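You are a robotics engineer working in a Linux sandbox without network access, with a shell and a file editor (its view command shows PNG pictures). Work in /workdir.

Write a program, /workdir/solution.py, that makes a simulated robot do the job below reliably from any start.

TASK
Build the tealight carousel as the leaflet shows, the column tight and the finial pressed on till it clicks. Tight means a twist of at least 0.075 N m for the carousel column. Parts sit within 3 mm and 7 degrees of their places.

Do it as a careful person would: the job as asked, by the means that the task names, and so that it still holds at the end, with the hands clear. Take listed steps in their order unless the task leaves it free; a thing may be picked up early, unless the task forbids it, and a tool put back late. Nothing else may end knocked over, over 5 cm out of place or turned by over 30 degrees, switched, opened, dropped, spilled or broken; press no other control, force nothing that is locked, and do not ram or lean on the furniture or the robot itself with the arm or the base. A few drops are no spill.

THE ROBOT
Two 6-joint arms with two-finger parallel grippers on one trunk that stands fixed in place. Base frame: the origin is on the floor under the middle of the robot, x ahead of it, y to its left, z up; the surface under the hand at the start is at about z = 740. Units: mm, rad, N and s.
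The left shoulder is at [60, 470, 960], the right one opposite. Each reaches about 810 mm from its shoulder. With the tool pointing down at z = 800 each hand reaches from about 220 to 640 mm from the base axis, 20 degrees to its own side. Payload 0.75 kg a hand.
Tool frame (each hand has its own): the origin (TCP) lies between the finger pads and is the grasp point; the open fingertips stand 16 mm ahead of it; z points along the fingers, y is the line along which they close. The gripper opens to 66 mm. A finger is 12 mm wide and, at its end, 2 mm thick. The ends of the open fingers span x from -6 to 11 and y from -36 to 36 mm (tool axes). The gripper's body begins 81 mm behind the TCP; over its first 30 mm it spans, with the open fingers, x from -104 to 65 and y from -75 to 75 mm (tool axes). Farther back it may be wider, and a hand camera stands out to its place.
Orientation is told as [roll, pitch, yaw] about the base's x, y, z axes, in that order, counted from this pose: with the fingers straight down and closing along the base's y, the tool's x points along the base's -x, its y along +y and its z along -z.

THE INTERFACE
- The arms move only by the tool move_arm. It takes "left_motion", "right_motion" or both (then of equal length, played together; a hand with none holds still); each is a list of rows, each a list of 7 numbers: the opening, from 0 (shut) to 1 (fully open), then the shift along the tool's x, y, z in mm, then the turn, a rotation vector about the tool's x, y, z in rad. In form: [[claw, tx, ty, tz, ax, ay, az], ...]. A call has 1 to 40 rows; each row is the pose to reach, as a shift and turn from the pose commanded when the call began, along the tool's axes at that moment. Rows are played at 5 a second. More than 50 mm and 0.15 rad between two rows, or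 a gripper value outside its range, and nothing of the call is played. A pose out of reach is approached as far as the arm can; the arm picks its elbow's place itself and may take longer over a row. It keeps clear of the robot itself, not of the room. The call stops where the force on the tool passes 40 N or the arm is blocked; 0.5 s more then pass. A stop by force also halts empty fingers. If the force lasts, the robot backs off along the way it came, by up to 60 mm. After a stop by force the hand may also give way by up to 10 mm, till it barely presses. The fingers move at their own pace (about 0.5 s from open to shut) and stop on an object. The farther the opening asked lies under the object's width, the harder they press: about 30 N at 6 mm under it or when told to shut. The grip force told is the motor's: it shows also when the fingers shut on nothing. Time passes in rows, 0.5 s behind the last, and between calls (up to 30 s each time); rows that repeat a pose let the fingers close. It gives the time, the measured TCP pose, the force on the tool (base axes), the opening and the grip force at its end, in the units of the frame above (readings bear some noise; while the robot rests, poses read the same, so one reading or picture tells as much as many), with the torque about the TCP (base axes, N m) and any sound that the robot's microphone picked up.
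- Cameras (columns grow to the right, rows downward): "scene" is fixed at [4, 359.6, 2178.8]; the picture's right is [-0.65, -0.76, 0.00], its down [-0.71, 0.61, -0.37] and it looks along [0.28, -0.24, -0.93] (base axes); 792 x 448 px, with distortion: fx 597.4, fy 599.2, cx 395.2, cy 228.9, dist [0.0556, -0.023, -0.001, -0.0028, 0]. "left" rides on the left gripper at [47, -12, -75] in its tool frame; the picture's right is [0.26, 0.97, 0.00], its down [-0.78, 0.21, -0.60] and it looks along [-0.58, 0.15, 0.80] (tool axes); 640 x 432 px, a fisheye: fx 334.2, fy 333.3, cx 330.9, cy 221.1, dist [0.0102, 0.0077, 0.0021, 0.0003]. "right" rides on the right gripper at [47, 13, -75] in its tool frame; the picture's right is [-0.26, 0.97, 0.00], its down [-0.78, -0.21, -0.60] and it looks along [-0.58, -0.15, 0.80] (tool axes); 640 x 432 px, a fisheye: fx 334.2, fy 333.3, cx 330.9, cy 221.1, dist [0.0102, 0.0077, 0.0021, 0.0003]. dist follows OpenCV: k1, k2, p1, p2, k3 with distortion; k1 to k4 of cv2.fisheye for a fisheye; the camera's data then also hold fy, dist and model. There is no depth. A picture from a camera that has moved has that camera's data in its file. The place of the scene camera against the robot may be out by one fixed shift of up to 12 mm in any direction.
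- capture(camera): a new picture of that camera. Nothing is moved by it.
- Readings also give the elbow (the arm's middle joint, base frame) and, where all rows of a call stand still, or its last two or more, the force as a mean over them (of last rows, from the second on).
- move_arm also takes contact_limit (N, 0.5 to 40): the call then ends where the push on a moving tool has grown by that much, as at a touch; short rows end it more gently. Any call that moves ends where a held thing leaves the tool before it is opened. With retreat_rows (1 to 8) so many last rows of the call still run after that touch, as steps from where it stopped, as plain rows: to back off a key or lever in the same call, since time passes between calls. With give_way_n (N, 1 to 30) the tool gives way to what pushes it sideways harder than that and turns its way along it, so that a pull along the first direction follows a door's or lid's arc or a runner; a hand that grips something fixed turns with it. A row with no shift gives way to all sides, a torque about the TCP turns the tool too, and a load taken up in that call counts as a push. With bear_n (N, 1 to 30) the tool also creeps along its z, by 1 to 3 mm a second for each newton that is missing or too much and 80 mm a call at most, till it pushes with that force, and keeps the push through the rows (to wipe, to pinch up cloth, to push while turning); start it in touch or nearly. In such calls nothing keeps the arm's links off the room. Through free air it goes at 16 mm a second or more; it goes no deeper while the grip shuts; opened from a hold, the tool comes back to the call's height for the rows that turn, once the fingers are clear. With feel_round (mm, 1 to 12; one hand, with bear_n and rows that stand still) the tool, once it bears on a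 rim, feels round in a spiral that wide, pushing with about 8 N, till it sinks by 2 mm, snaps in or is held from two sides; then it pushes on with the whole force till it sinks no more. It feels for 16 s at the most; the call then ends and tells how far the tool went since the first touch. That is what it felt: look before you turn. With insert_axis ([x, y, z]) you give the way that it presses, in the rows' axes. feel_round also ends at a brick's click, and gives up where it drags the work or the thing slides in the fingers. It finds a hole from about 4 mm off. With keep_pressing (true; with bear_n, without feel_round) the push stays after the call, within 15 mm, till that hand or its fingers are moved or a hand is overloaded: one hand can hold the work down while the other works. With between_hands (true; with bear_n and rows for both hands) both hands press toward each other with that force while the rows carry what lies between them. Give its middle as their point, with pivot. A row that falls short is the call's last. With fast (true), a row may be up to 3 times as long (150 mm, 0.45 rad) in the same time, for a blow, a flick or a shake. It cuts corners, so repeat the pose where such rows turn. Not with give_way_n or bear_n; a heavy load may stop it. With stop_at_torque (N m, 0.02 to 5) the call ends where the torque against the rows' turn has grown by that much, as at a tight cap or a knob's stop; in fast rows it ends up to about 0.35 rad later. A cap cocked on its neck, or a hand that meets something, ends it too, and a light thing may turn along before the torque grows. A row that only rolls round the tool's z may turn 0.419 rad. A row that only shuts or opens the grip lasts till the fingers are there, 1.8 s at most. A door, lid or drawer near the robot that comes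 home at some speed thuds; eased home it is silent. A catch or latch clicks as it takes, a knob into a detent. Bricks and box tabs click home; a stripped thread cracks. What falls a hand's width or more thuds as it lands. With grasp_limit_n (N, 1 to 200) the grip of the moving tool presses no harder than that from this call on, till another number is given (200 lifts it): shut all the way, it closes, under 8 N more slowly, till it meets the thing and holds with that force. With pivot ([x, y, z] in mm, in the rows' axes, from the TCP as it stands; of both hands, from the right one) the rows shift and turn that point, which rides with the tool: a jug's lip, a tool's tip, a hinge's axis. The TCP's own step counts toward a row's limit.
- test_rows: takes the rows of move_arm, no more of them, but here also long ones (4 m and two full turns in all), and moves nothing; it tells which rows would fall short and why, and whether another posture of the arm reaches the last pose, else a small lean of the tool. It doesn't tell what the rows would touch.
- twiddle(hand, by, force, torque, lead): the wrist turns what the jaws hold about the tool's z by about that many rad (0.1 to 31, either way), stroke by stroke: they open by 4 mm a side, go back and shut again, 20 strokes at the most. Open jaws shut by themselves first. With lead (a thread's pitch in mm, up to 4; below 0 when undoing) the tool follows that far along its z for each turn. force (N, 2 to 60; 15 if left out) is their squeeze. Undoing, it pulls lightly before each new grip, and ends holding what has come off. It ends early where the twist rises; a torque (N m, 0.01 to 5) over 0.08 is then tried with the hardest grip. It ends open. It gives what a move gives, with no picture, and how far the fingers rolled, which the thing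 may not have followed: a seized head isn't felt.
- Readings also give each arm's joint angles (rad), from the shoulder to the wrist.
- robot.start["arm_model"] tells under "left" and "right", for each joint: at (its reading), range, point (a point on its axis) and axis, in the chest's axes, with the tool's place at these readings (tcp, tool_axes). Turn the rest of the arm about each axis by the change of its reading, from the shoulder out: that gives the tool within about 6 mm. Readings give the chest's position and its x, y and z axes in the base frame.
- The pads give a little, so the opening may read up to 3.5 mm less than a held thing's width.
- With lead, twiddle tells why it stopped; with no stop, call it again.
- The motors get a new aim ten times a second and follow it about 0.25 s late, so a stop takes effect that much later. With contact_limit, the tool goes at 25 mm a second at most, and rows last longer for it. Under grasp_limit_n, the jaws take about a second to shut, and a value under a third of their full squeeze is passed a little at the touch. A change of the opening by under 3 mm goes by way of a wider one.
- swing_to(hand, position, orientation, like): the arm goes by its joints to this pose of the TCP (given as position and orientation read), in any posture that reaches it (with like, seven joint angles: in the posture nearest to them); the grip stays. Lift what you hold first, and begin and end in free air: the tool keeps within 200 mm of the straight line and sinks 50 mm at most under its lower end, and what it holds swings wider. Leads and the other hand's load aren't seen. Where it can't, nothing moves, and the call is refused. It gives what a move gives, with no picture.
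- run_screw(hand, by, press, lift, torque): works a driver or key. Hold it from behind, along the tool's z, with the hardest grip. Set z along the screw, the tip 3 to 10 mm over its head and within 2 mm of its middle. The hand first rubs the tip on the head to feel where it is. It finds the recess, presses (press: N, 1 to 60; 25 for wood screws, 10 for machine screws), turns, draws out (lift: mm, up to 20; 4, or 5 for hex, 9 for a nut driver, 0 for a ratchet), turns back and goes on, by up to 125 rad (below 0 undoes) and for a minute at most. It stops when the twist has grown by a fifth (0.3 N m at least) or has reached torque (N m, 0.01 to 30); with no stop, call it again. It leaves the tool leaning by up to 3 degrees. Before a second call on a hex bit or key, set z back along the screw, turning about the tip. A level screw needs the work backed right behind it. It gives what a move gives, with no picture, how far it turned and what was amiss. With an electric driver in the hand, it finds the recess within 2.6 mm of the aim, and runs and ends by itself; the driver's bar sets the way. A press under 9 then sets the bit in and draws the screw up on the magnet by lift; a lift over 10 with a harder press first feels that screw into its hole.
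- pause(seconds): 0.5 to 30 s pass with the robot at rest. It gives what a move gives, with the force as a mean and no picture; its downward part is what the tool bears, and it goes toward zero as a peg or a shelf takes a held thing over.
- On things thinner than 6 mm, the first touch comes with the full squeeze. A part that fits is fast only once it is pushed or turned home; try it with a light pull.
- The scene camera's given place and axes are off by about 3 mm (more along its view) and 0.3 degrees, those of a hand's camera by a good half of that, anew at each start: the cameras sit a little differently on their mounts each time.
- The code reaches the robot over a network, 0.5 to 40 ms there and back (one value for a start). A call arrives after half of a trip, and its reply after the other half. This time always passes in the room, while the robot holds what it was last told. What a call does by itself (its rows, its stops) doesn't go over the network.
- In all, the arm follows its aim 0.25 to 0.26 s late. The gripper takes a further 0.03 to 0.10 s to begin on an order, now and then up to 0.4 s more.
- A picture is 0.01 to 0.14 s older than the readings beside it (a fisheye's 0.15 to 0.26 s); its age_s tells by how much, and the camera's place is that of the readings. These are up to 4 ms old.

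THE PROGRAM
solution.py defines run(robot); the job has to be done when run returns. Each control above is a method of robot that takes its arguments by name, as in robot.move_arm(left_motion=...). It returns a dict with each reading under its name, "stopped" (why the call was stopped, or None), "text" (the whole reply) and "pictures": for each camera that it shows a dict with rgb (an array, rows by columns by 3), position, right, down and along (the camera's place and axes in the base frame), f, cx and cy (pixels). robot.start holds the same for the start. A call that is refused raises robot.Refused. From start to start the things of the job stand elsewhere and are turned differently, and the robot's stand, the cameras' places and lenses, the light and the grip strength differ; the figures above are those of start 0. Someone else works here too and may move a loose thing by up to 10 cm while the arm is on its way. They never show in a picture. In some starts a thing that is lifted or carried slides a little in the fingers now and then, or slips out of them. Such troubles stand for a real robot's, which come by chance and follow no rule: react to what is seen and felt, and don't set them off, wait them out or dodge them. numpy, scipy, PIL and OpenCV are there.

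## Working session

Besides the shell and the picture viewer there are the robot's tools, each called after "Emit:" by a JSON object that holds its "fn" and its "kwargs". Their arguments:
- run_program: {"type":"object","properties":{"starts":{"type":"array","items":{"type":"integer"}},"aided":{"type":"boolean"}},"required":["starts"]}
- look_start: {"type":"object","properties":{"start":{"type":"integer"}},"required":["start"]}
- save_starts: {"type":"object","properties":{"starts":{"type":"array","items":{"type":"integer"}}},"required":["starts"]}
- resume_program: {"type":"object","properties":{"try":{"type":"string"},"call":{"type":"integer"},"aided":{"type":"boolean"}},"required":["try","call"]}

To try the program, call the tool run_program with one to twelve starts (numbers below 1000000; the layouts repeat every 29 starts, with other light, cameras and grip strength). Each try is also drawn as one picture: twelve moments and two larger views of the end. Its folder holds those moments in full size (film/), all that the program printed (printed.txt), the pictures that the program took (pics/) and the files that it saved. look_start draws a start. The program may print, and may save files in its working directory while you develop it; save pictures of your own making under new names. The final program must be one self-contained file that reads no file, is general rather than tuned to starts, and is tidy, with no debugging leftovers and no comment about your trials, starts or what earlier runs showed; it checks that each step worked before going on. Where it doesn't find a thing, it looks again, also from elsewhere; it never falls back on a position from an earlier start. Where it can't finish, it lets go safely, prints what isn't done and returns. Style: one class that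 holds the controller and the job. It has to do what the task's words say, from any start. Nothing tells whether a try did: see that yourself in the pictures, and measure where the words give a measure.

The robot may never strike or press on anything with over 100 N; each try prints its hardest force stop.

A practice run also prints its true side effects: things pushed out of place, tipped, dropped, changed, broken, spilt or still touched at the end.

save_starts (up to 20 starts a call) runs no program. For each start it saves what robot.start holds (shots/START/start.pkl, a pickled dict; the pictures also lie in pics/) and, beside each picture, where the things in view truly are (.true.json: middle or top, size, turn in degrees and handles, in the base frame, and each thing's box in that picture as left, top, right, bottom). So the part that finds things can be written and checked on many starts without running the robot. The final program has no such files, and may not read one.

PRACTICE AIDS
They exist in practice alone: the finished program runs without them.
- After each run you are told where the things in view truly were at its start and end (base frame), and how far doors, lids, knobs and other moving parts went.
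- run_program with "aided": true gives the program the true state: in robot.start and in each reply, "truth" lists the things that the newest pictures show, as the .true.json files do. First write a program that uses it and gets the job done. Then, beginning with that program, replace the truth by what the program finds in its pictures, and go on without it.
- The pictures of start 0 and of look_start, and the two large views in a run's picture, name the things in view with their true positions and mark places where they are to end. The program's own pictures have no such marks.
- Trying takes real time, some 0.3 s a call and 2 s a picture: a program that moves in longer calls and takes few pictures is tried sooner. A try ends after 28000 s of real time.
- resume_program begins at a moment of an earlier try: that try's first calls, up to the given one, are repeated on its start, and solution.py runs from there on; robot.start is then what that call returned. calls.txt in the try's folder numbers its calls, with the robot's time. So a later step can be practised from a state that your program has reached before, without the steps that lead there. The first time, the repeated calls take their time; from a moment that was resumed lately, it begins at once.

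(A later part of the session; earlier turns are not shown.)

```bash
cd /workdir; cat src/c_ctrl.py
```

```text
class CarouselBuilder:
    """The controller of the two arms, and the job."""

    def __init__(self, robot):
        self.robot, self.clicked = robot, False
        self.arms = {h: Record(errors=np.zeros(len(ARM_SPREAD)), covariance=np.diag(ARM_SPREAD ** 2),
                               mount=MOUNT[h], gain=np.ones(3, np.float32), q=None, claw=1.0,
                               trim=np.zeros(6), sightings=0, load=None, grasp=None, grip=None, seen_at=np.inf) for h in HANDS}
        self.take(robot.start)
        for hand, arm in self.arms.items():
            view = make_view(robot.start['pictures'][hand])
            view.width = arm.width
            arm.mount = mount_from_fingers([view], hand)
            arm.errors[21:24] = (arm.mount - MOUNT[hand])[:3, 3]
            self.guess_aim(hand)
        self.scene = make_view(robot.start['pictures']['scene'])
        self.mat, self.tight = self.find_mat(), False
        self.leaflet = shift(*(self.mat + [220, 0]), TABLE_Z)
        self.things = [Record(kind=kind, pose=shift(*(self.mat + [x, y]), MAT_Z), hand=None, fitted=False)
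                       for kind, x, y in RACKS]

    # ------------------------------------------------------- readings and poses
    def take(self, reply):
        """Notes the readings of a reply."""
        self.reply = reply
        self.clicked = self.clicked or 'snap' in str(reply.get('heard'))
        for hand, arm in self.arms.items():
            pose = frame(Rotation.from_euler('xyz', reply[hand + '_orientation']).as_matrix() @ DOWN,
                         reply[hand + '_position'])
            told = np.delete(reply[hand + '_joint angles'], 2) * np.where([1, 0, 0, 1, 0, 1], -SIDE[hand], 1)
            q = arm_joints(hand, pose, told)
            q = told if q is None else q
            if arm.q is not None:
                kept = np.ones(len(ARM_SPREAD))
                kept[PLAY] = np.exp(-np.abs(q - arm.q) / .1)
                arm.errors = arm.errors * kept
                arm.covariance = arm.covariance * np.outer(kept, kept) + np.diag((1 - kept ** 2) * ARM_SPREAD ** 2)
            arm.q, arm.width = q, reply[hand + '_gripper_width']
            arm.force = np.array(reply[hand + '_contact_force'])
        return reply

    def tool(self, hand, q=None):
        """The tool's true pose, now or at the joint readings q."""
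        arm = self.arms[hand]
        return camera_pose(hand, arm.q if q is None else q, arm.errors) @ inverse(arm.mount)

    def joints_for(self, hand, pose, near=None):
        """The joint readings at which the tool truly has this pose, None out of reach."""
        q = arm_joints(hand, pose, near)
        if q is None:
            q = arm_joints(hand, nudged(pose, np.r_[20 * unit(SHOULDER[hand] - pose[:3, 3]), 0, 0, 0]), near)
        for _ in range(3):
            if q is None:
                break
            q = arm_joints(hand, nudged(arm_pose(hand, q), difference(pose, self.tool(hand, q))), q)
        return q

    def find_mat(self):
        """The middle of the mat, by the scene camera."""
        mask = cv2.morphologyEx(mat_pixels(self.scene.rgb).astype(np.uint8), cv2.MORPH_OPEN, np.ones((5, 5)))
        points = on_level(self.scene, np.argwhere(mask)[:, ::-1], MAT_Z)[:, :2]
        points = points[(np.abs(points - np.median(points, 0)) < 2 * MAT_HALF).all(1)]
        return np.percentile(points, [.3, 99.7], axis=0).mean(0)

    def look(self, hand):
        """A picture with its true pose."""
        arm, other = self.arms[hand], OTHER[hand]
        time.sleep(PICTURE_AGE)
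        view = make_view(self.robot.capture(camera=hand)['pictures'][hand])
        view.hand, view.width, view.q = hand, arm.width, arm.q
        view.screens = hand_parts(other, self.tool(other), self.arms[other].width)
        self.locate(view)
        return view

    def locate(self, view):
        """Works out where a picture was taken. What the mat's grid shows also corrects the arm's model."""
        hand, arm = view.hand, self.arms[view.hand]
        view.pose = expected = camera_pose(hand, view.q, arm.errors)
        found = pose_from_grid(view, self.mat, arm.sightings < 4) or pose_from_grid(view, self.mat, True)
        view.on_grid = False
        if found:
            view.pose, covariance = found
            if not arm.sightings:
                view.pose[:2, 3] += cell_from_outline([view], self.mat)
            slopes = np.array([difference(camera_pose(hand, view.q, arm.errors + step), expected)
                               for step in np.diag(ARM_SPREAD / 10)]).T / (ARM_SPREAD / 10)
            miss = difference(view.pose, expected)
            spread = slopes @ arm.covariance @ slopes.T + covariance + np.diag([.15] * 3 + [.0007] * 3) ** 2
            view.surprise, view.miss = miss @ np.linalg.solve(spread, miss), miss
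            if view.surprise < 400:
                gain = arm.covariance @ slopes.T @ inverse(spread)
                arm.errors = arm.errors + gain @ miss
                arm.covariance = arm.covariance - gain @ spread @ gain.T
                arm.sightings += 1
                view.on_grid = True
        if not view.on_grid or np.trace(covariance[:3, :3]) > .3:
            view.pose = camera_pose(hand, view.q, arm.errors)
        view.tool = view.pose @ inverse(arm.mount)
        view.screens = hand_parts(hand, view.tool, view.width)[:2] + view.screens[-3:]
        arm.gain = label_colours(view, self.mat, arm.gain)

    # ------------------------------------------------------------------ moving
    @staticmethod
    def friction(hand, q):
        """How far each joint's aim has to lead for the joint to slide."""
        return STICTION[0] + STICTION[1] * np.abs(weight_torques(hand, q))

    def resting_aim(self, hand, q, push=0.0):
        """The joint aims that hold the arm at q; push, -1 to 1, takes up each joint's friction."""
        return q + SAG[0] + SAG[1] * weight_torques(hand, q) + push * self.friction(hand, q)

    def guess_aim(self, hand):
        """Stands in for the arm's aim after a call that has changed it by itself."""
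        arm = self.arms[hand]
        arm.aim, arm.push, arm.aim_known = self.resting_aim(hand, arm.q), np.zeros(6), False

    def play(self, hand, aims, **options):
        """Sends the arm through joint aims, a row each. Tells whether all were played."""
        arm = self.arms[hand]
        corners, aims = [arm.aim] + list(aims), []
        for a, b in zip(corners, corners[1:]):
            step = difference(arm_pose(hand, b), arm_pose(hand, a))
            count = int(max(np.linalg.norm(step[:3]) / 47, np.linalg.norm(step[3:]) / .14, np.abs(b - a).max() / .14)) + 1
            aims += list(np.linspace(a, b, count + 1)[1:])
        while aims:
            rows, back = [], inverse(arm_pose(hand, arm.aim))
            for aim in aims[:40]:
                step = back @ arm_pose(hand, aim)
                turn = turn_of(step[:3, :3])
                if np.linalg.norm(turn) > 2 and rows:
                    break
                rows.append([float(v) for v in (arm.claw, *step[:3, 3], *turn)])
            reply = self.take(self.robot.move_arm(**{hand + '_motion': rows}, **options))
            arm.aim, aims = aims[len(rows) - 1], aims[len(rows):]
            if reply['stopped'] or np.linalg.norm(arm_pose(hand, arm.aim)[:3, 3] - reply[hand + '_position']) > 55:
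                self.guess_aim(hand)
                return False
        return True

    def swing(self, hand, q):
        """Goes through free air to the joint readings q, after which the arm's aim is known."""
        arm = self.arms[hand]
        aim = self.resting_aim(hand, q)
        pose = arm_pose(hand, aim)
        like = np.insert(q * np.where([1, 0, 0, 1, 0, 1], -SIDE[hand], 1), 2, 0)
        self.take(self.robot.swing_to(
            hand=hand, position=pose[:3, 3].tolist(), like=like.tolist(),
            orientation=Rotation.from_matrix(pose[:3, :3] @ DOWN).as_euler('xyz').tolist()))
        arm.aim, arm.push, arm.aim_known = aim, np.zeros(6), True

    def follow(self, hand, path, pace=35.0):
        """Follows a list of joint readings at pace mm a row, making up for sag and friction."""
        arm = self.arms[hand]
        corners, rows = [arm.q] + list(path), []
        for a, b in zip(corners, corners[1:]):
            poses = [arm_pose(hand, a + (b - a) * t) for t in np.linspace(0, 1, 5)]
            steps = np.array([difference(p, o) for o, p in zip(poses, poses[1:])])
            rows.append(4 * max(np.linalg.norm(steps[:, :3], axis=1).max() / pace, 1e-6,
                                np.linalg.norm(steps[:, 3:], axis=1).max() / min(.105, pace / 200)))
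        times = np.r_[0, np.cumsum(rows)]
        samples = np.linspace(0, times[-1], int(np.ceil(times[-1])) + 1)
        track = np.array([np.interp(samples, times, joint) for joint in np.array(corners).T]).T
        pushes = np.clip(np.diff(track, axis=0) * min(len(track) - 1, 4) / .002, -1, 1)
        aims = [self.resting_aim(hand, q, push) for q, push in zip(track[1:], pushes)]
        arm.push, arm.trim = np.zeros(6), arm.trim * np.exp(-np.abs(track[-1] - arm.q).max())
        return self.play(hand, aims + [aims[-1], self.resting_aim(hand, track[-1])])

    def line(self, hand, pose, start=None):
        """Joint readings along the straight way to a true pose, None where it is out of reach."""
        q = self.arms[hand].q if start is None else start
        origin = self.tool(hand, q)
        step = difference(pose, origin)
        count = int(max(np.linalg.norm(step[:3]) / 15, np.linalg.norm(step[3:]) / .15)) + 1
        path = []
        for i in range(count):
            q = self.joints_for(hand, nudged(origin, step * (i + 1) / count), q)
            if q is None or np.any(q < JOINT_LOW + .03) or np.any(q > JOINT_HIGH - .03):
                return None
            path.append(q)
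        return path

    def move(self, hand, pose, pace=20.0):
        path = self.line(hand, pose)
        if path is None:
            raise Trouble('a place is out of reach')
        return self.follow(hand, path, pace)

    def rise(self, hand, height, pace=10.0):
        """Lifts a hand straight up, or by its shoulder alone where that is out of reach."""
        by_shoulder = self.arms[hand].q - height / self.lever(hand) * SHOULDER_STEP
        self.follow(hand, self.line(hand, shift(z=height) @ self.tool(hand)) or [by_shoulder], pace)

    def lever(self, hand):
        return np.linalg.norm((self.tool(hand)[:3, 3] - SHOULDER[hand])[:2])

    def calm(self, hand):
        """The joint readings without the wrist's tremor, which scatters it about its aim."""
        arm = self.arms[hand]
        return np.r_[arm.q[:3], (arm.q + arm.aim - self.resting_aim(hand, arm.q) - arm.trim)[3:]]

    def miss(self, hand, pose, point, axis, q=None):
        """What the tool's point lacks to be as in pose: along axis, and sideways."""
        lack = carry(pose, point) - carry(self.tool(hand, q), point)
        return lack @ axis, lack - axis * (lack @ axis)

    def creep(self, hand, pose, point, axis, ahead, free=True):
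        """A small step: ahead mm along axis, and sideways to where the tool's point is in pose.
        Waist and elbow stick most, so they rest unless the step needs them."""
        arm, q = self.arms[hand], self.calm(hand)
        _, joints, axes = arm_chain(hand, q)
        moves = np.c_[np.cross(axes, carry(arm_pose(hand, q), point) - joints), axes].T
        task, step = np.vstack([moves[:3], 200 * axis @ moves[3:]]), np.zeros(6)
        step[NIMBLE] = np.linalg.solve(task[:, NIMBLE], np.r_[ahead * axis, 0])
        if np.linalg.norm(moves[3:] @ step) > .0025 * abs(ahead):
            step = np.linalg.solve(moves, np.r_[ahead * axis, 0, 0, 0])
        task[:3] -= np.outer(axis, axis @ task[:3])
        wanted = np.r_[self.miss(hand, pose, point, axis, q)[1], 200 * difference(pose, self.tool(hand, q))[3:] @ axis]
        step[3:] += np.linalg.lstsq(task[:, 3:], wanted, rcond=None)[0]
        push = np.sign(step) * (np.abs(step) > .0005) * [1, 1, 1, 0, 0, 0]
        push[1] = push[1] or arm.push[1]
        start = np.where((push == arm.push) & ((push != 0) | (not free)), arm.aim,
                         self.resting_aim(hand, q, .8 * push) + arm.trim)
        rows = int(abs(ahead) / 4) + 1
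        arm.push = push
        # The arm ignores turns under 10 mrad; a small roll there and back makes it heed them.
        played = self.play(hand, [start + step * (i + 1) / rows + .025 * ROLL for i in range(rows)] + [start + step])
        if free and played:
            arm.trim[3:5] += .2 * (self.calm(hand) - arm.q)[3:5]
        return played

    def settle(self, hand, pose, point, axis, tries=4):
        """Comes along axis, through free air, till the tool's point is as in pose."""
        for count in range(tries):
            ahead, sideways = self.miss(hand, pose, point, axis)
            if np.linalg.norm(sideways) > 4 or np.linalg.norm(difference(pose, self.tool(hand))[3:]) > .04:
                self.move(hand, nudged(pose, np.r_[-axis * np.clip(ahead, 0, 4), 0, 0, 0]), 8)
            elif count and -2.5 < ahead < 1.2 and np.linalg.norm(self.miss(hand, pose, point, axis, self.calm(hand))[1]) < .5:
                return
            else:
                self.creep(hand, pose, point, axis, 0 if -2.5 < ahead < .8 else ahead - .4 - .2 * max(ahead - 3, 0))

    def relax(self, hand):
        """Lets the arm rest where it is."""
        arm = self.arms[hand]
        arm.push = np.zeros(6)
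        self.play(hand, [self.resting_aim(hand, arm.q)])

    def leaning(self, hand):
        """By how many mm the shoulder's aim lies deeper than is needed to go down in free air."""
        arm = self.arms[hand]
        return (arm.aim - self.resting_aim(hand, arm.q, 1.0))[1] * self.lever(hand)

    def set_claw(self, hand, width, **options):
        arm = self.arms[hand]
        arm.claw = float(np.clip(width / FULL_OPENING, 0, 1))
        self.take(self.robot.move_arm(**{hand + '_motion': [[arm.claw, 0, 0, 0, 0, 0, 0]] * 2}, **options))
```

```bash
cd /workdir; cat src/cf_find.py
```

```text
    # ------------------------------------------------------------------ finding
    def screens(self, *skipped):
        """The shapes and poses of all known things but the skipped ones."""
        return [(SHAPES[thing.kind], self.pose_of(thing)) for thing in self.things
                if not any(thing is other for other in skipped)]

    def find_leaflet(self, views):
        """Finds the leaflet behind the mat by its drawings."""
        poses = np.array([frame(rot_z(yaw), [*(self.mat + [x, y]), TABLE_Z]) for x in range(196, 270, 9)
                          for y in range(-120, 121, 10) for yaw in np.linspace(-.2, .2, 9)])
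        pose = poses[colour_scores(views, FIGURES, poses, 50)[0].argmax()]
        self.leaflet = climb(lambda poses: colour_scores(views, FIGURES, poses)[0], FIGURES, pose, [5, 5, 0, 0, 0, .03])[0]

    def candidates(self, kind, views, centre=None, radius=None):
        """Places at which the views show the colour of a kind, the likeliest first."""
        colour, _, heights, breadth, _ = MARKS[kind]
        low, high = self.mat - [210, 560], self.mat + [380, 560]
        if centre is not None:
            low, high = np.maximum(low, centre[:2] - radius - breadth), np.minimum(high, centre[:2] + radius + breadth)
        flat = np.moveaxis(np.mgrid[low[0]:high[0]:4, low[1]:high[1]:4], 0, -1)
        by_leaflet = (flat - self.leaflet[:2, 3]) @ self.leaflet[:2, :2]
        on_leaflet = (by_leaflet[..., 0] > -12) & (np.abs(by_leaflet[..., 1]) < 215)
        layers, maps = [], []
        for height in heights:
            layers.append(np.dstack([flat, self.ground(flat) + height]))
            labels = np.array([labels_at(view, carry(inverse(view.pose), layers[-1]).astype(np.float32))
                               for view in views])
            share = (labels == colour).sum(0) / ((labels > 0).sum(0) + .5) * ~on_leaflet
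            maps.append(cv2.GaussianBlur(share, (0, 0), breadth / 4))
        best, level = np.max(maps, 0) * np.where(self.ground(flat) > TABLE_Z, 1, .6), np.argmax(maps, 0)
        peaks = np.argwhere((best >= cv2.dilate(best, np.ones((9, 9)))) & (best > .05))
        return [layers[level[i, j]][i, j] for i, j in peaks[np.argsort(-best[tuple(peaks.T)])]]

    @staticmethod
    def views_of(views, place, count=4):
        """The views that show most around a place, the nearest first."""
        around = place + np.vstack([ring(12, 0, 4), ring(45, 0, 8)])
        shown = [np.mean((labels_at(view, carry(inverse(view.pose), around)) > 0) * np.repeat([2, .5], [4, 8]))
                 / np.linalg.norm(view.pose[:3, 3] - place) for view in views]
        return [views[i] for i in np.argsort(shown)[::-1][:count] if shown[i] > 0]

    def lying_merit(self, views, shape, count=160):
        """A measure of poses: how well their colours fit and how well they rest on the ground."""
        corners = shape.corners[::len(shape.corners) // 40 + 1]

        def merit(poses):
            points = corners @ poses[:, :3, :3].transpose(0, 2, 1) + poses[:, None, :3, 3]
            gap = (points[..., 2] - self.ground(points, -2)).min(1)
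            unrest = np.maximum(-gap - 1, 0) + np.clip(gap - 2, 0, 10) / 4
            return colour_scores(views, shape, poses, count)[0] / len(views) - unrest * shape.radius * .6
        return merit

    def rough_poses(self, kind, place, views, level):
        """The poses near a place in which the colours of a part fit the views best."""
        shape, (_, pivot, heights, breadth, rotations) = SHAPES[kind], MARKS[kind]
        reach, pivot = max(breadth / 3, 3), np.array(pivot, float)
        if level:
            tilt = .15 if np.ptp(self.ground(place + ring(shape.radius, 0, 12))) and kind != 'base' else .01
            poses = about(pivot, rotations, np.r_[place[:2], self.ground(place) + heights[0]])
            spread = [reach, reach, 1.5, tilt, tilt, .1]
        else:
            poses = about(pivot, rotations if kind == 'vane' else np.vstack([rotations, FALLEN]), place)
            laid = np.vstack([turns(36) @ shift(*-carry(rests[0], pivot)[:2]) @ rests[0] for rests in RESTS[kind]])
            poses = np.vstack([poses] + [shift(*spot[:2], self.ground(place)) @ laid
                                         for spot in place + np.vstack([np.zeros(3), ring(10, 0, 6)])])
            spread = [reach, reach, 3, .12, .12, .12]
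        merits, merit, found = self.lying_merit(views[:3], shape, 70)(poses), self.lying_merit(views, shape), []
        for _ in range(1 if level else 8):
            pose = poses[merits.argmax()]
            merits[np.einsum('nij,ij->n', poses[:, :3, :3], pose[:3, :3]) > 2.7] = -np.inf
            found.append(climb(merit, shape, pose, spread))
        return [pose for pose, _ in sorted(found, key=lambda option: -option[1])[:5]]

    def identify(self, kind, place, views, screens, fallen):
        """The part of this kind that best explains the views near a place."""
        shape, views = SHAPES[kind], self.views_of(views, place)
        if not views:
            return None
        merit = self.lying_merit(views, shape)

        def fitted(pose, spread=FREE):
            part = judge(kind, pose, views, screens, spread)
            corners = carry(part.pose, shape.corners)
            part.trust *= np.clip(2 + (corners[:, 2] - self.ground(corners, -4)).min() / 4, 0, 1)
            part.worth = part.trust * part.agreement * max(merit(part.pose[None])[0], 0)
            return part

        best = max((fitted(self.spun(kind, pose, views, screens)) for pose in self.rough_poses(
            kind, place, views, kind == 'base' or kind != 'vane' and not fallen)), key=lambda part: part.worth)
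        for _ in range(4 if kind == 'vane' and best.trust > .2 else 0):
            rivals = [fitted(best.pose @ change) for change in MISTAKES]
            if max(rival.worth for rival in rivals) < 1.02 * best.worth:
                if rivals[0].trust > best.trust - .03:
                    best.trust = min(best.trust, SURE)
                break
            best = max(rivals, key=lambda part: part.worth)
        if kind != 'vane' and best.pose[2, 2] > .85:
            middle = carry(best.pose, shape.middle)
            ground = self.ground(middle + ring(12 if shape.radius > 25 else 2, 0, 8)).max()
            level = frame(rot_z(yaw_of(best.pose)), [*middle[:2], ground])
            best = max(best, fitted(level, LEVEL), key=lambda part: part.trust + .06 * is_level(part.pose))
        return best

    @staticmethod
    def spun(kind, pose, views, screens):
        """The pose turned about its axis so that rings, holes and flats lie as in the views."""
        period, count = SYMMETRY.get(kind, (0, 0))
        if not count:
            return pose
        shape, spread = SHAPES[kind], LEVEL if kind == 'base' else FREE
        pose = fit_edges(views, shape, pose, LEVEL, (8, 5, 3), screens)[0]
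        options = [fit_edges(views[:2], shape, pose @ frame(rot_z(period * k / count)), spread, (6, 3, 2), screens)
                   for k in range(count)]
        return max(options, key=lambda option: option[1])[0]

    def find(self, kind, views, centre=None, radius=None, fallen=False):
        """A part of this kind that the views show and that is not known yet, or None."""
        screens, best = self.screens(), None
        views = without(views, [(SHAPES[thing.kind], self.pose_of(thing)) for thing in self.things
                                if not (fallen and thing.fitted) or MARKS[thing.kind][0] == MARKS[kind][0]])
        for place in self.candidates(kind, views, centre, radius)[:8]:
            found = self.identify(kind, place, views, screens, fallen)
            if found and found.agreement > .4 and (best is None or found.trust > best.trust):
                best = found
            if best and best.trust > .68:
                break
        return best if best and best.trust > TRUST else None

    def parts(self, kind, fitted=None):
        return [thing for thing in self.things if thing.kind == kind and fitted in (None, thing.fitted)]

    def missing(self):
        return [kind for kind in MARKS if len(self.parts(kind)) < KIT[kind]]

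    def take_stock(self, views, centre=None, radius=None, fallen=False):
        """Looks in the views for the parts that are not known."""
        for kind in self.missing():
            while kind in self.missing():
                found = self.find(kind, views, centre, radius, fallen)
                if not found:
                    break
                self.things.append(found)

    def view_of(self, place, distance, taken=(), hands=HANDS):
        """A picture of a place from that far, from another side than the views taken."""
        options, points = [], self.obstacles()
        for hand in hands:
            arm, eye = self.arms[hand], MOUNT[hand][:3, 3]
            tools = about(eye + distance * unit(SIGHT - eye), VIEWING, place)
            q, costs = self.reach_costs(hand, tools, [])
            rays = VIEWING @ unit(SIGHT - eye)
            costs += 5 * (1 + rays[:, 2]) + .3 * np.abs(q - arm.q).max(1) + 10 * bool(arm.load)
            for view in taken:
                costs += 3 * np.exp(-np.square(rays - unit(place - view.pose[:3, 3])).sum(1) / .2)
            options += [(cost, hand, tool) for cost, tool in zip(costs, tools) if cost < np.inf]
        for _, hand, tool in sorted(options, key=lambda option: option[0]):
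            if self.room(hand, tool, FULL_OPENING, points) > 25:
                self.park(OTHER[hand])
                if not self.arms[hand].load:
                    self.arms[hand].claw = 1.0
                self.travel(hand, tool)
                return [self.look(hand)]
        return []

    def survey(self, earlier=()):
        """Pictures of the whole workplace, from other sides than the earlier ones."""
        views = {}
        for hand in (hand for hand in HANDS + HANDS if hand not in views):
            own = []
            for x, y in SURVEY:
                place = np.r_[self.mat + [x, y * SIDE[hand]], MAT_Z]
                own += self.view_of(place, 310, self.views_of(earlier, place, 2) + own[-1:], [hand])
            cells = cell_from_outline([view for view in own if view.on_grid], self.mat)
            self.arms[hand].errors[16:18] += cells
            if not cells.any():
                views[hand] = own
                for view in own:
                    if not view.on_grid:
                        self.locate(view)
        return sum(views.values(), [])

    def search_near(self, place):
        """Looks round a place, from up to four sides, for the parts that are not known."""
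        views, known = [], len(self.things)
        for count in range(4):
            views += self.view_of(place, 270, views)
            if count and views:
                self.take_stock(views, place, 150, count > 1)
            if len(self.things) > known:
                if count == 3 or min(thing.trust for thing in self.things[known:]) > SURE:
                    return
                del self.things[known:]

    def search(self, place=None):
        """Finds the parts that are not known: around a place first, then everywhere."""
        views = []
        if place is not None:
            self.search_near(place)
        for again in (False, True):
            if self.missing():
                known = len(self.things)
                views += self.survey(views)
                self.find_leaflet(views)
                self.take_stock(views)
                if again or place is not None:
                    self.take_stock(views, fallen=True)
                for thing in self.things[known:]:
                    if thing.trust <= SURE:
                        self.search_near(self.forget(thing))

    def forget(self, thing):
        """Drops a thing from the known ones. Gives the place on the ground where it last was."""
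        place = carry(self.pose_of(thing), SHAPES[thing.kind].middle)
        self.things = [other for other in self.things if other is not thing]
        if thing.hand:
            self.arms[thing.hand].load = None
        return np.r_[place[:2], self.ground(place)]

    def confirm(self, thing, view, spread=None, reaches=(9, 6, 4, 3, 2, 2)):
        """Corrects the pose of a thing that lies by a close view. Tells whether it is there."""
        spread = (LEVEL if is_level(thing.pose) else FREE / 2) if spread is None else spread
        seen = judge(thing.kind, thing.pose, [view], self.screens(thing), spread, reaches)
        if seen.trust > TRUST:
            self.put_at(thing, seen.pose)
        return seen.trust > TRUST

    def see_rotor(self, rotor, view):
        """Corrects how far the deck or the hub, which spin freely, has turned with what rides
        on it. Tells whether it shows."""
        shape, riders = SHAPES[rotor.kind], self.riders(rotor)
        screens = self.screens(rotor, *riders)
        turn = max((fit_edges([view], shape, rotor.pose @ frame(rot_z(turn)), ON_AXIS, (5, 3, 2), screens)
                    for turn in np.radians([0, -10, 10, -20, 20, 30])), key=lambda option: option[1])[0]
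        steps = turn @ turns(6) @ inverse(rotor.pose)
        merits = np.array([fit_edges([view], shape, step @ rotor.pose, ON_AXIS, (2,), screens)[1]
                           + .05 * step[0, 0] for step in steps])
        bare = without([view], [(SHAPES[thing.kind], self.pose_of(thing)) for thing in self.things if thing.hand])
        for rider in riders:
            kind = SHAPES[rider.kind]
            merits += colour_scores(bare, kind, steps @ rider.pose)[0] / (2 * kind.radius ** 2)
        self.put_at(rotor, steps[merits.argmax()] @ rotor.pose)
        return self.confirm(rotor, view, ON_AXIS, (3, 2))

    def riders(self, host):
        return [thing for thing in self.things
                if thing.fitted and thing.kind in SEATS and SEATS[thing.kind].host == host.kind]

    def put_at(self, thing, pose):
        """Notes a thing's new pose; what is fitted to it goes along."""
        step = pose @ inverse(thing.pose)
        thing.pose = pose
        for rider in self.riders(thing):
            self.put_at(rider, step @ rider.pose)

    def confirm_load(self, hand, view):
        """Corrects how a hand holds its load by a view. Tells whether the load shows, or is hidden."""
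        arm = self.arms[hand]
        kind, pose, hinge = arm.load.kind, view.tool @ arm.grip, view.tool @ shift(*TIP) @ shift(z=-4)
        screens = self.screens(arm.load)
        seen = judge(kind, pose, [view], screens, HELD, hinge=hinge)
        if seen.count < 15:
            return True
        unchanged = (abs(arm.width - arm.seen_at) < .4 and seen.agreement > .35
                     and np.linalg.norm(difference(seen.pose, pose)[:3]) < 1.5)

        def better(spread, axes, fit_spread):
            slid = climb(lambda poses: colour_scores([view], SHAPES[kind], poses)[0], SHAPES[kind], pose, spread, axes=axes)[0]
            return max(seen, judge(kind, slid, [view], screens, fit_spread, hinge=hinge),
                       key=lambda option: option.trust - .015 * np.linalg.norm(difference(option.pose, pose)[:3]) + .03 * (option is seen))

        for reach in (1, 2.5) if seen.trust < .65 else ():
            seen = better(reach * np.array([3, 0, 3, 0, .12, 0]), view.tool[:3, :3], HELD * 2)
        if seen.trust < .6 and kind == 'vane':
            seen = better([3, 3, 3, .3, .08, .08], pose[:3, :3], FREE)
        if seen.trust > TRUST:
            arm.grip, arm.seen_at = inverse(view.tool) @ seen.pose, arm.width
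        return seen.trust > TRUST or unchanged
```

```bash
cd /workdir; cat src/d_plan.py
```

```text
    # ------------------------------------------------------------ keeping clear
    def ground(self, points, margin=1.0):
        """The height of the table, the mat or the carousel's flat tops under points."""
        height = np.where((np.abs(points[..., :2] - self.mat) < MAT_HALF + margin).all(-1), MAT_Z, TABLE_Z)
        for thing in self.things:
            if thing.fitted and thing.kind in TOPS:
                radius, top = TOPS[thing.kind]
                over = np.square(points[..., :2] - thing.pose[:2, 3]).sum(-1) < (radius + margin) ** 2
                height = np.maximum(height, over * (thing.pose[2, 3] + top))
        return height

    def pose_of(self, thing):
        return thing.pose if thing.hand is None else self.tool(thing.hand) @ self.arms[thing.hand].grip

    def obstacles(self, without=()):
        """Points on all that stands on the table."""
        return np.vstack([carry(thing.pose, SHAPES[thing.kind].hull) for thing in self.things
                          if thing.hand is None and not any(thing is skipped for skipped in without)]
                         + [STAND, carry(self.leaflet, LEAFLET.hull)])

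    def arm_points(self, hand):
        """Points on a hand, its forearm and what it holds."""
        arm = self.arms[hand]
        joints = arm_chain(hand, arm.q)[1]
        parts = hand_parts(hand, self.tool(hand), arm.width)
        parts += [(SHAPES[arm.load.kind], self.pose_of(arm.load))] if arm.load else []
        forearm = np.linspace(joints[2], joints[4], 20)[:, None] + ARM_RADIUS * np.r_[np.eye(3), -np.eye(3)]
        return np.vstack([carry(pose, shape.hull) for shape, pose in parts] + [forearm.reshape(-1, 3)])

    def room(self, hand, tool, width, points):
        """How far a hand at this pose keeps from points and from the ground."""
        corners = FINGER + [0, width / 2, 0]
        fingers = carry(tool, np.concatenate([corners, corners * [1, -1, 1]]))
        return min(hand_room(hand, tool, width, points), 2 * (fingers[:, 2] - self.ground(fingers)).min(),
                   (HAND_BODY[hand].corners @ tool[2, :3]).min() + tool[2, 3] - MAT_Z - 5)

    def way_to(self, hand, goal):
        """Joint readings that lead to goal over what is in the way, as low as is safe."""
        arm, points = self.arms[hand], np.vstack([self.obstacles(), self.arm_points(OTHER[hand])])
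        tree = cKDTree(points)
        width = max(arm.width, arm.claw * FULL_OPENING * (arm.load is None))
        load = carry(arm.grip, SHAPES[arm.load.kind].hull[::6]) if arm.load else NOTHING

        def room_at(q):
            tool, joints = self.tool(hand, q), arm_chain(hand, q)[1]
            carried = carry(tool, load)
            return tool[:3, 3], min(
                self.room(hand, tool, width, points), carried[:, 2].min(initial=1e4) - MAT_Z,
                tree.query(carried, distance_upper_bound=40)[0].min(initial=40),
                tree.query(np.linspace(joints[2], joints[4], 12), distance_upper_bound=90)[0].min() - ARM_RADIUS)

        def exits(q):
            return ([(lift, [q - lift * SHOULDER_STEP]) for lift in (0, .06, .12, .2, .3, .45)]
                    + [(.5, [q + step, q + step - .3 * SHOULDER_STEP]) for step in SIDE_STEPS])

        ends, best = [room_at(arm.q), room_at(goal)], (-np.inf, 0, None)
        for _, corners in sorted(((a + b + max(a, b), [arm.q, *out, *back[::-1], goal])
                                  for (a, out), (b, back) in product(exits(arm.q), exits(goal))), key=lambda way: way[0]):
            samples = np.vstack([np.linspace(a, b, int(np.abs((b - a) * [25, 25, 20, 10, 10, 6]).max()) + 2)[1:]
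                                 for a, b in zip(corners, corners[1:])])
            spare = least = np.inf
            for q in samples[np.argsort(np.arange(len(samples)) % 4, kind='stable')]:
                place, room = room_at(q)
                least = min(least, room)
                spare = min(spare, room - min(22, *(free - 2 + .2 * np.linalg.norm(place - end) for end, free in ends)))
                if spare <= min(best[0], 0):
                    break
            if spare > 0:
                return corners[1:]
            best = max(best, (spare, least, corners[1:]), key=lambda option: option[0])
        if best[1] < min(0, *(free - 4 for _, free in ends)):
            raise Trouble('the way is blocked')
        return best[2]

    def travel(self, hand, pose):
        """Goes to a true pose over what is in the way."""
        goal = self.joints_for(hand, pose)
        if goal is None:
            raise Trouble('a place is out of reach')
        if not self.arms[hand].aim_known:
            self.swing(hand, self.arms[hand].q)
        if not self.follow(hand, self.way_to(hand, goal)):
            raise Trouble('the arm was stopped on its way')

    def park(self, hand):
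        if np.linalg.norm(difference(PARKED[hand], self.tool(hand))[:3]) > 60:
            self.travel(hand, PARKED[hand])

    # ---------------------------------------------------------- choosing grasps
    def reach_costs(self, hand, tools, ways):
        """Joint angles for true tool poses, and how awkward they are there and ways further."""
        arm = self.arms[hand]
        zeros = arm.errors[:6]
        tools = shift(*-arm.errors[16:19]) @ tools
        q, costs = postures(hand, tools, zeros)
        for way in ways:
            moved = tools.copy()
            moved[:, :3, 3] += way
            further, cost = postures(hand, moved, zeros)
            costs = np.where(np.abs(further - q).max(1) < 1, np.maximum(costs, .5 * cost), np.inf)
        return q, costs

    def picks(self, thing, hand, uses):
        """The ways in which a hand can reach a thing where it lies, for one of these uses."""
        found, spins = [], GRASPS[thing.kind][1]
        for use in uses:
            tools = thing.pose @ spins @ use.grasp.pose
            if use.cost < np.inf and tools[:, 2, 2].min() < -.45:
                costs = self.reach_costs(hand, tools, [-use.grasp.approach * tools[:, :3, 2], 30 * UP])[1]
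                costs += use.cost + use.grasp.cost + 2 * (1 + tools[:, 2, 2])
                found += [Record(thing=thing, hand=hand, use=use, grasp=use.grasp, held_at=spins[i] @ use.grasp.pose,
                                 cost=costs[i]) for i in np.flatnonzero((costs < np.inf) & (tools[:, 2, 2] < -.45))]
        return found

    def opening_for(self, hand, tool, width, points):
        """The best opening with which to come at a grasp, and the cost of how tight that is."""
        options = []
        shut = self.room(hand, tool, width, points)
        for gap in (7, 4.5, 2.5) if shut > -1 else ():
            opening = min(width + 2 * gap, FULL_OPENING)
            room = min(shut, *(self.room(hand, tool @ shift(z=-back), opening, points) + back / 20
                               for back in (0, 18, 40)))
            options.append((tightness(room) + tightness(gap) / 2, opening))
            if room > gap:
                break
        return min(options, default=(np.inf, FULL_OPENING))

    def best_setting(self, hand, grip, width, goals, over, points, later=0.0):
        """Of the poses goals, which cost so much later, the one in which a hand can best put what
        it holds by grip, coming down from over mm above; with its cost."""
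        tools = goals @ inverse(grip)
        costs = self.reach_costs(hand, tools, [(over + 20) * UP, -25 * tools[:, :3, 2]])[1]
        costs += 2 * (1 + tools[:, 2, 2]) + later
        best = (np.inf, None)
        for i in np.argsort(costs)[:30]:
            if costs[i] + .3 >= best[0]:
                break
            room = self.room(hand, tools[i], width + 6, points)
            if costs[i] + tightness(room) < best[0]:
                room = min(room, self.room(hand, tools[i] @ shift(z=-20), width + 6, points),
                           self.room(hand, shift(z=over) @ tools[i], width, points))
            if costs[i] + tightness(room) < best[0]:
                eye, sight = carry(tools[i], [MOUNT[hand][:3, 3], TIP])
                share = np.clip((points - eye) @ (sight - eye) / ((sight - eye) @ (sight - eye)), 0, .8)
                hidden = np.linalg.norm(eye + share[:, None] * (sight - eye) - points, axis=1).min(initial=99) < 7
                best = min(best, (costs[i] + tightness(room) + 2 * hidden, goals[i]), key=lambda option: option[0])
        return best

    def best_pick(self, things, uses, limit=70.0):
        """The cheapest grasp of any of the things. uses holds, for each hand and grasp that is
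        of use, what is done with it and what that costs. None if all cost more than limit."""
        options = [pick for thing in things for hand in HANDS for pick in self.picks(thing, hand, uses[hand])]
        points, best = {id(thing): near(self.obstacles([thing]), thing.pose, 330) for thing in things}, None
        for pick in sorted(options, key=lambda option: option.cost):
            if pick.cost + 1 >= limit:
                break
            tight, pick.opening = self.opening_for(pick.hand, pick.thing.pose @ pick.held_at, pick.grasp.width,
                                                   points[id(pick.thing)])
            pick.cost += tight
            if pick.cost < limit:
                best, limit = pick, pick.cost
        return best

    def free_seats(self, kind):
        """The poses that a further part of this kind may take in the carousel."""
        seat = SEATS[kind]
        places = [place for place in self.parts(seat.host)[0].pose @ seat.places
                  if all(np.linalg.norm(part.pose[:3, 3] - place[:3, 3]) > 9 for part in self.parts(kind, True))]
        return (np.array(places)[:, None] @ seat.spins).reshape(-1, 4, 4)

    def seat_costs(self, kind, hand):
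        """How awkward it is at best for a hand to reach each of the free seats of a kind."""
        goals = self.free_seats(kind)
        costs = np.min([self.reach_costs(hand, goals @ grasp.pose, [40 * UP])[1] for grasp in GRASPS[kind][0] if grasp.fits], 0)
        spins = len(SEATS[kind].spins)
        return costs.reshape(-1, spins).min(1).repeat(spins).clip(0, 8)

    def best_seat(self, hand, kind, grip, width, points):
        """The free seat that a hand should fill, with its cost; it leaves the other hand those that suit it."""
        theirs = self.seat_costs(kind, OTHER[hand]) * any(
            SIDE[hand] * thing.pose[1, 3] < 0 for thing in self.parts(kind, False) if not thing.hand)
        return self.best_setting(hand, grip, width, self.free_seats(kind), SEATS[kind].over, points, theirs.max() - theirs)

    def fittings(self, kind):
        """For each hand, the grasps by which it can fit a part of this kind."""
        goals = self.free_seats(kind)
        points = near(self.obstacles(), goals[0] @ shift(z=80), 330)
        return {hand: [Record(grasp=grasp, landings=None, cost=self.best_setting(
            hand, inverse(grasp.pose), grasp.width, goals, SEATS[kind].over, points)[0])
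            for grasp in GRASPS[kind][0] if grasp.fits] for hand in HANDS}

    def pick_costs(self, poses, uses, points):
        """What it would cost to pick a part up from each of these poses, alike but for their turn."""
        options = [(np.full(len(poses), np.inf), None, None)]
        for hand, use in ((hand, use) for hand in HANDS for use in uses[hand] if use.cost < 40):
            tools = poses @ use.grasp.pose
            if tools[0, 2, 2] < -.45:
                cost = self.reach_costs(hand, tools, [-use.grasp.approach * tools[:, :3, 2]])[1]
                options.append((cost + use.cost + use.grasp.cost + 2 * (1 + tools[0, 2, 2])
                                + self.opening_for(hand, tools[0], use.grasp.width, NOTHING)[0], hand, use.grasp))
        costs = np.array([option[0] for option in options])
        for i, best in enumerate(costs.argmin(0)):
            if best:
                _, hand, grasp = options[best]
                costs[:, i] += tightness(hand_room(hand, poses[i] @ grasp.pose, grasp.width + 14, points))
        return costs.min(0)

    def landings(self, kind, kept_free=()):
        """For each way in which a part may rest: the poses on the roomiest spots of the mat, outside
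        the discs kept_free, in which it may be laid down so, and what that costs later."""
        breadth = np.linalg.norm(carry(RESTS[kind][0][0], SHAPES[kind].corners)[:, :2], axis=1).max()
        spots = self.mat + np.mgrid[-140:141:35, -300:301:40].reshape(2, -1).T
        room = cKDTree(self.obstacles()[:, :2]).query(spots)[0] - breadth
        for centre, reach in kept_free:
            room = np.minimum(room, np.linalg.norm(spots - centre, axis=1) - reach - breadth)
        room *= (np.abs(spots - self.mat) < MAT_HALF - breadth - 8).all(1)
        poses = [shift(*spots[i], MAT_Z) @ YAWS for i in np.argsort(-room)[:40] if room[i] > 15]
        if not poses:
            raise Trouble(f'there is no room for the {kind}')
        return [Record(rests=rests, poses=np.vstack(poses), later=10.0 * i) for i, rests in enumerate(RESTS[kind][:3])]

    def best_release(self, hand, kind, grip, width, landing, points):
        """The best pose in which a hand can let go of what it holds by grip for a landing, with its cost."""
        options = []
        for rest in landing.rests:
            tool = landing.poses[0] @ rest @ inverse(grip)
            for fall in FALLS if tool[2, 2] < -.05 else ():
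                if self.room(hand, shift(z=fall) @ tool, width + 14, NOTHING) > 4:
                    drop = (fall + carry(rest, SHAPES[kind].middle)[2]) / 8 if kind == 'vane' else 2 * fall
                    options.append((drop + 3 * (1 + tool[2, 2]), shift(z=fall) @ rest))
                    break
        if not options:
            return np.inf, None
        cost, release = min(options, key=lambda option: option[0])
        more, goal = self.best_setting(hand, grip, width, landing.poses @ release, 10, points, landing.later)
        return cost + more, goal

    def relays(self, kind, uses, kept_free=()):
        """The grasps by which a hand can lay a part down so that it can be picked up for one of
        these uses, at once or after it has been laid down once more."""
        landings, points = self.landings(kind, kept_free), self.obstacles()
        laid = {hand: [] for hand in HANDS}
        for landing in landings:
            later = self.pick_costs(landing.poses @ landing.rests[0], {hand: uses[hand] + laid[hand] for hand in HANDS}, points)
            if kind != 'vane' and is_level(landing.rests[0]):
                later = later.reshape(-1, len(YAWS)).min(1).repeat(len(YAWS))
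            landing.later = later
            for hand, grasp in product(HANDS, GRASPS[kind][0]) if later.min() < np.inf else ():
                cost = self.best_release(hand, kind, inverse(grasp.held), grasp.width, landing, points)[0]
                laid[hand].append(Record(grasp=grasp, landings=landings, cost=RELAY_COST + cost))
        return laid

    def plan_pick(self, kind, limit):
        """The best pick of a loose part of this kind: to fit it if that costs under limit, or else
        to lay it down better; None if there is none. A part that the growing carousel would cover goes first."""
        uses, loose, laid = self.fittings(kind), self.parts(kind, False), None
        middle = self.parts('base')[0].pose[:2, 3]
        gaps = [np.linalg.norm(carry(thing.pose, SHAPES[kind].hull)[:, :2] - middle, axis=1).min() for thing in loose]
        for things in ([loose[np.argmin(gaps)]] if min(gaps, default=np.inf) < CROWDED[kind] else [], loose):
            pick = self.best_pick(things, uses, limit)
            if things and not pick:
                laid = laid or self.relays(kind, uses)
                pick = self.best_pick(things, {hand: uses[hand] + laid[hand] for hand in HANDS}, limit + 54)
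            if pick:
                return pick
        return None

    def clearing_pick(self, thing, goal, way):
        """The best pick to lay a thing down clear of the way that the base takes to goal."""
        kept_free = [(goal - way * share, 105) for share in (.5, 1)] + [(goal, 105 if thing.kind == 'tealight' else 170)]
        uses = [Record(grasp=grasp, cost=0.0) for grasp in GRASPS[thing.kind][0] if grasp.fits]
        return self.best_pick([thing], self.relays(thing.kind, dict.fromkeys(HANDS, uses), kept_free))

    def base_goal(self, base):
        """Where the base should stand for both hands to reach over it and one of them straight
        down on the column; with the things that are in its way there."""
        spots = np.array([(self.mat[0] + x, y) for x in range(-102, 1, 6) for y in range(-90, 91, 6)]
                         + [base.pose[:2, 3]])
        over = np.array([frame(DOWN, [x, y, MAT_Z + BASE_TOP + 105]) for x, y in spots])
        reach = {hand: np.min([self.reach_costs(hand, over @ spin, [-35 * UP])[1] for spin in turns(6)], 0)
                 for hand in HANDS}
        costs = (np.minimum(*reach.values()) + np.square((np.hypot(spots[:, 0] - 60, 470 + np.abs(spots[:, 1])) - 555).clip(0) / 16)
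                 + (self.mat[0] - 84 - spots[:, 0]).clip(0) / 20
                 + np.linalg.norm(spots - base.pose[:2, 3], axis=1).clip(0, 10) / 10)
        ways = spots - base.pose[:2, 3]
        blocks = []
        for thing in self.things:
            if thing is not base and not thing.fitted:
                points = carry(thing.pose, SHAPES[thing.kind].hull[::8])[:, :2] - base.pose[:2, 3]
                along = np.clip(ways @ points.T / ((ways * ways).sum(1)[:, None] + 1e-9), 0, 1)
                room = np.linalg.norm(points - along[..., None] * ways[:, None], axis=2).min(1) - 90
                hit = room < min(7, np.linalg.norm(points, axis=1).min() - 91)
                hit |= np.linalg.norm(points - ways[:, None], axis=2).min(1) < {'vane': 115, 'finial': 170}.get(thing.kind, 0)
                costs += np.where(hit, {'vane': 8, **{kind: np.inf for kind, _, _ in RACKS}}.get(thing.kind, 3), 0)
                blocks.append((thing, hit))
        best = costs.argmin()
        if costs[best] == np.inf:
            raise Trouble('there is no room for the base')
        return spots[best], [thing for thing, hit in blocks if hit[best]]
```

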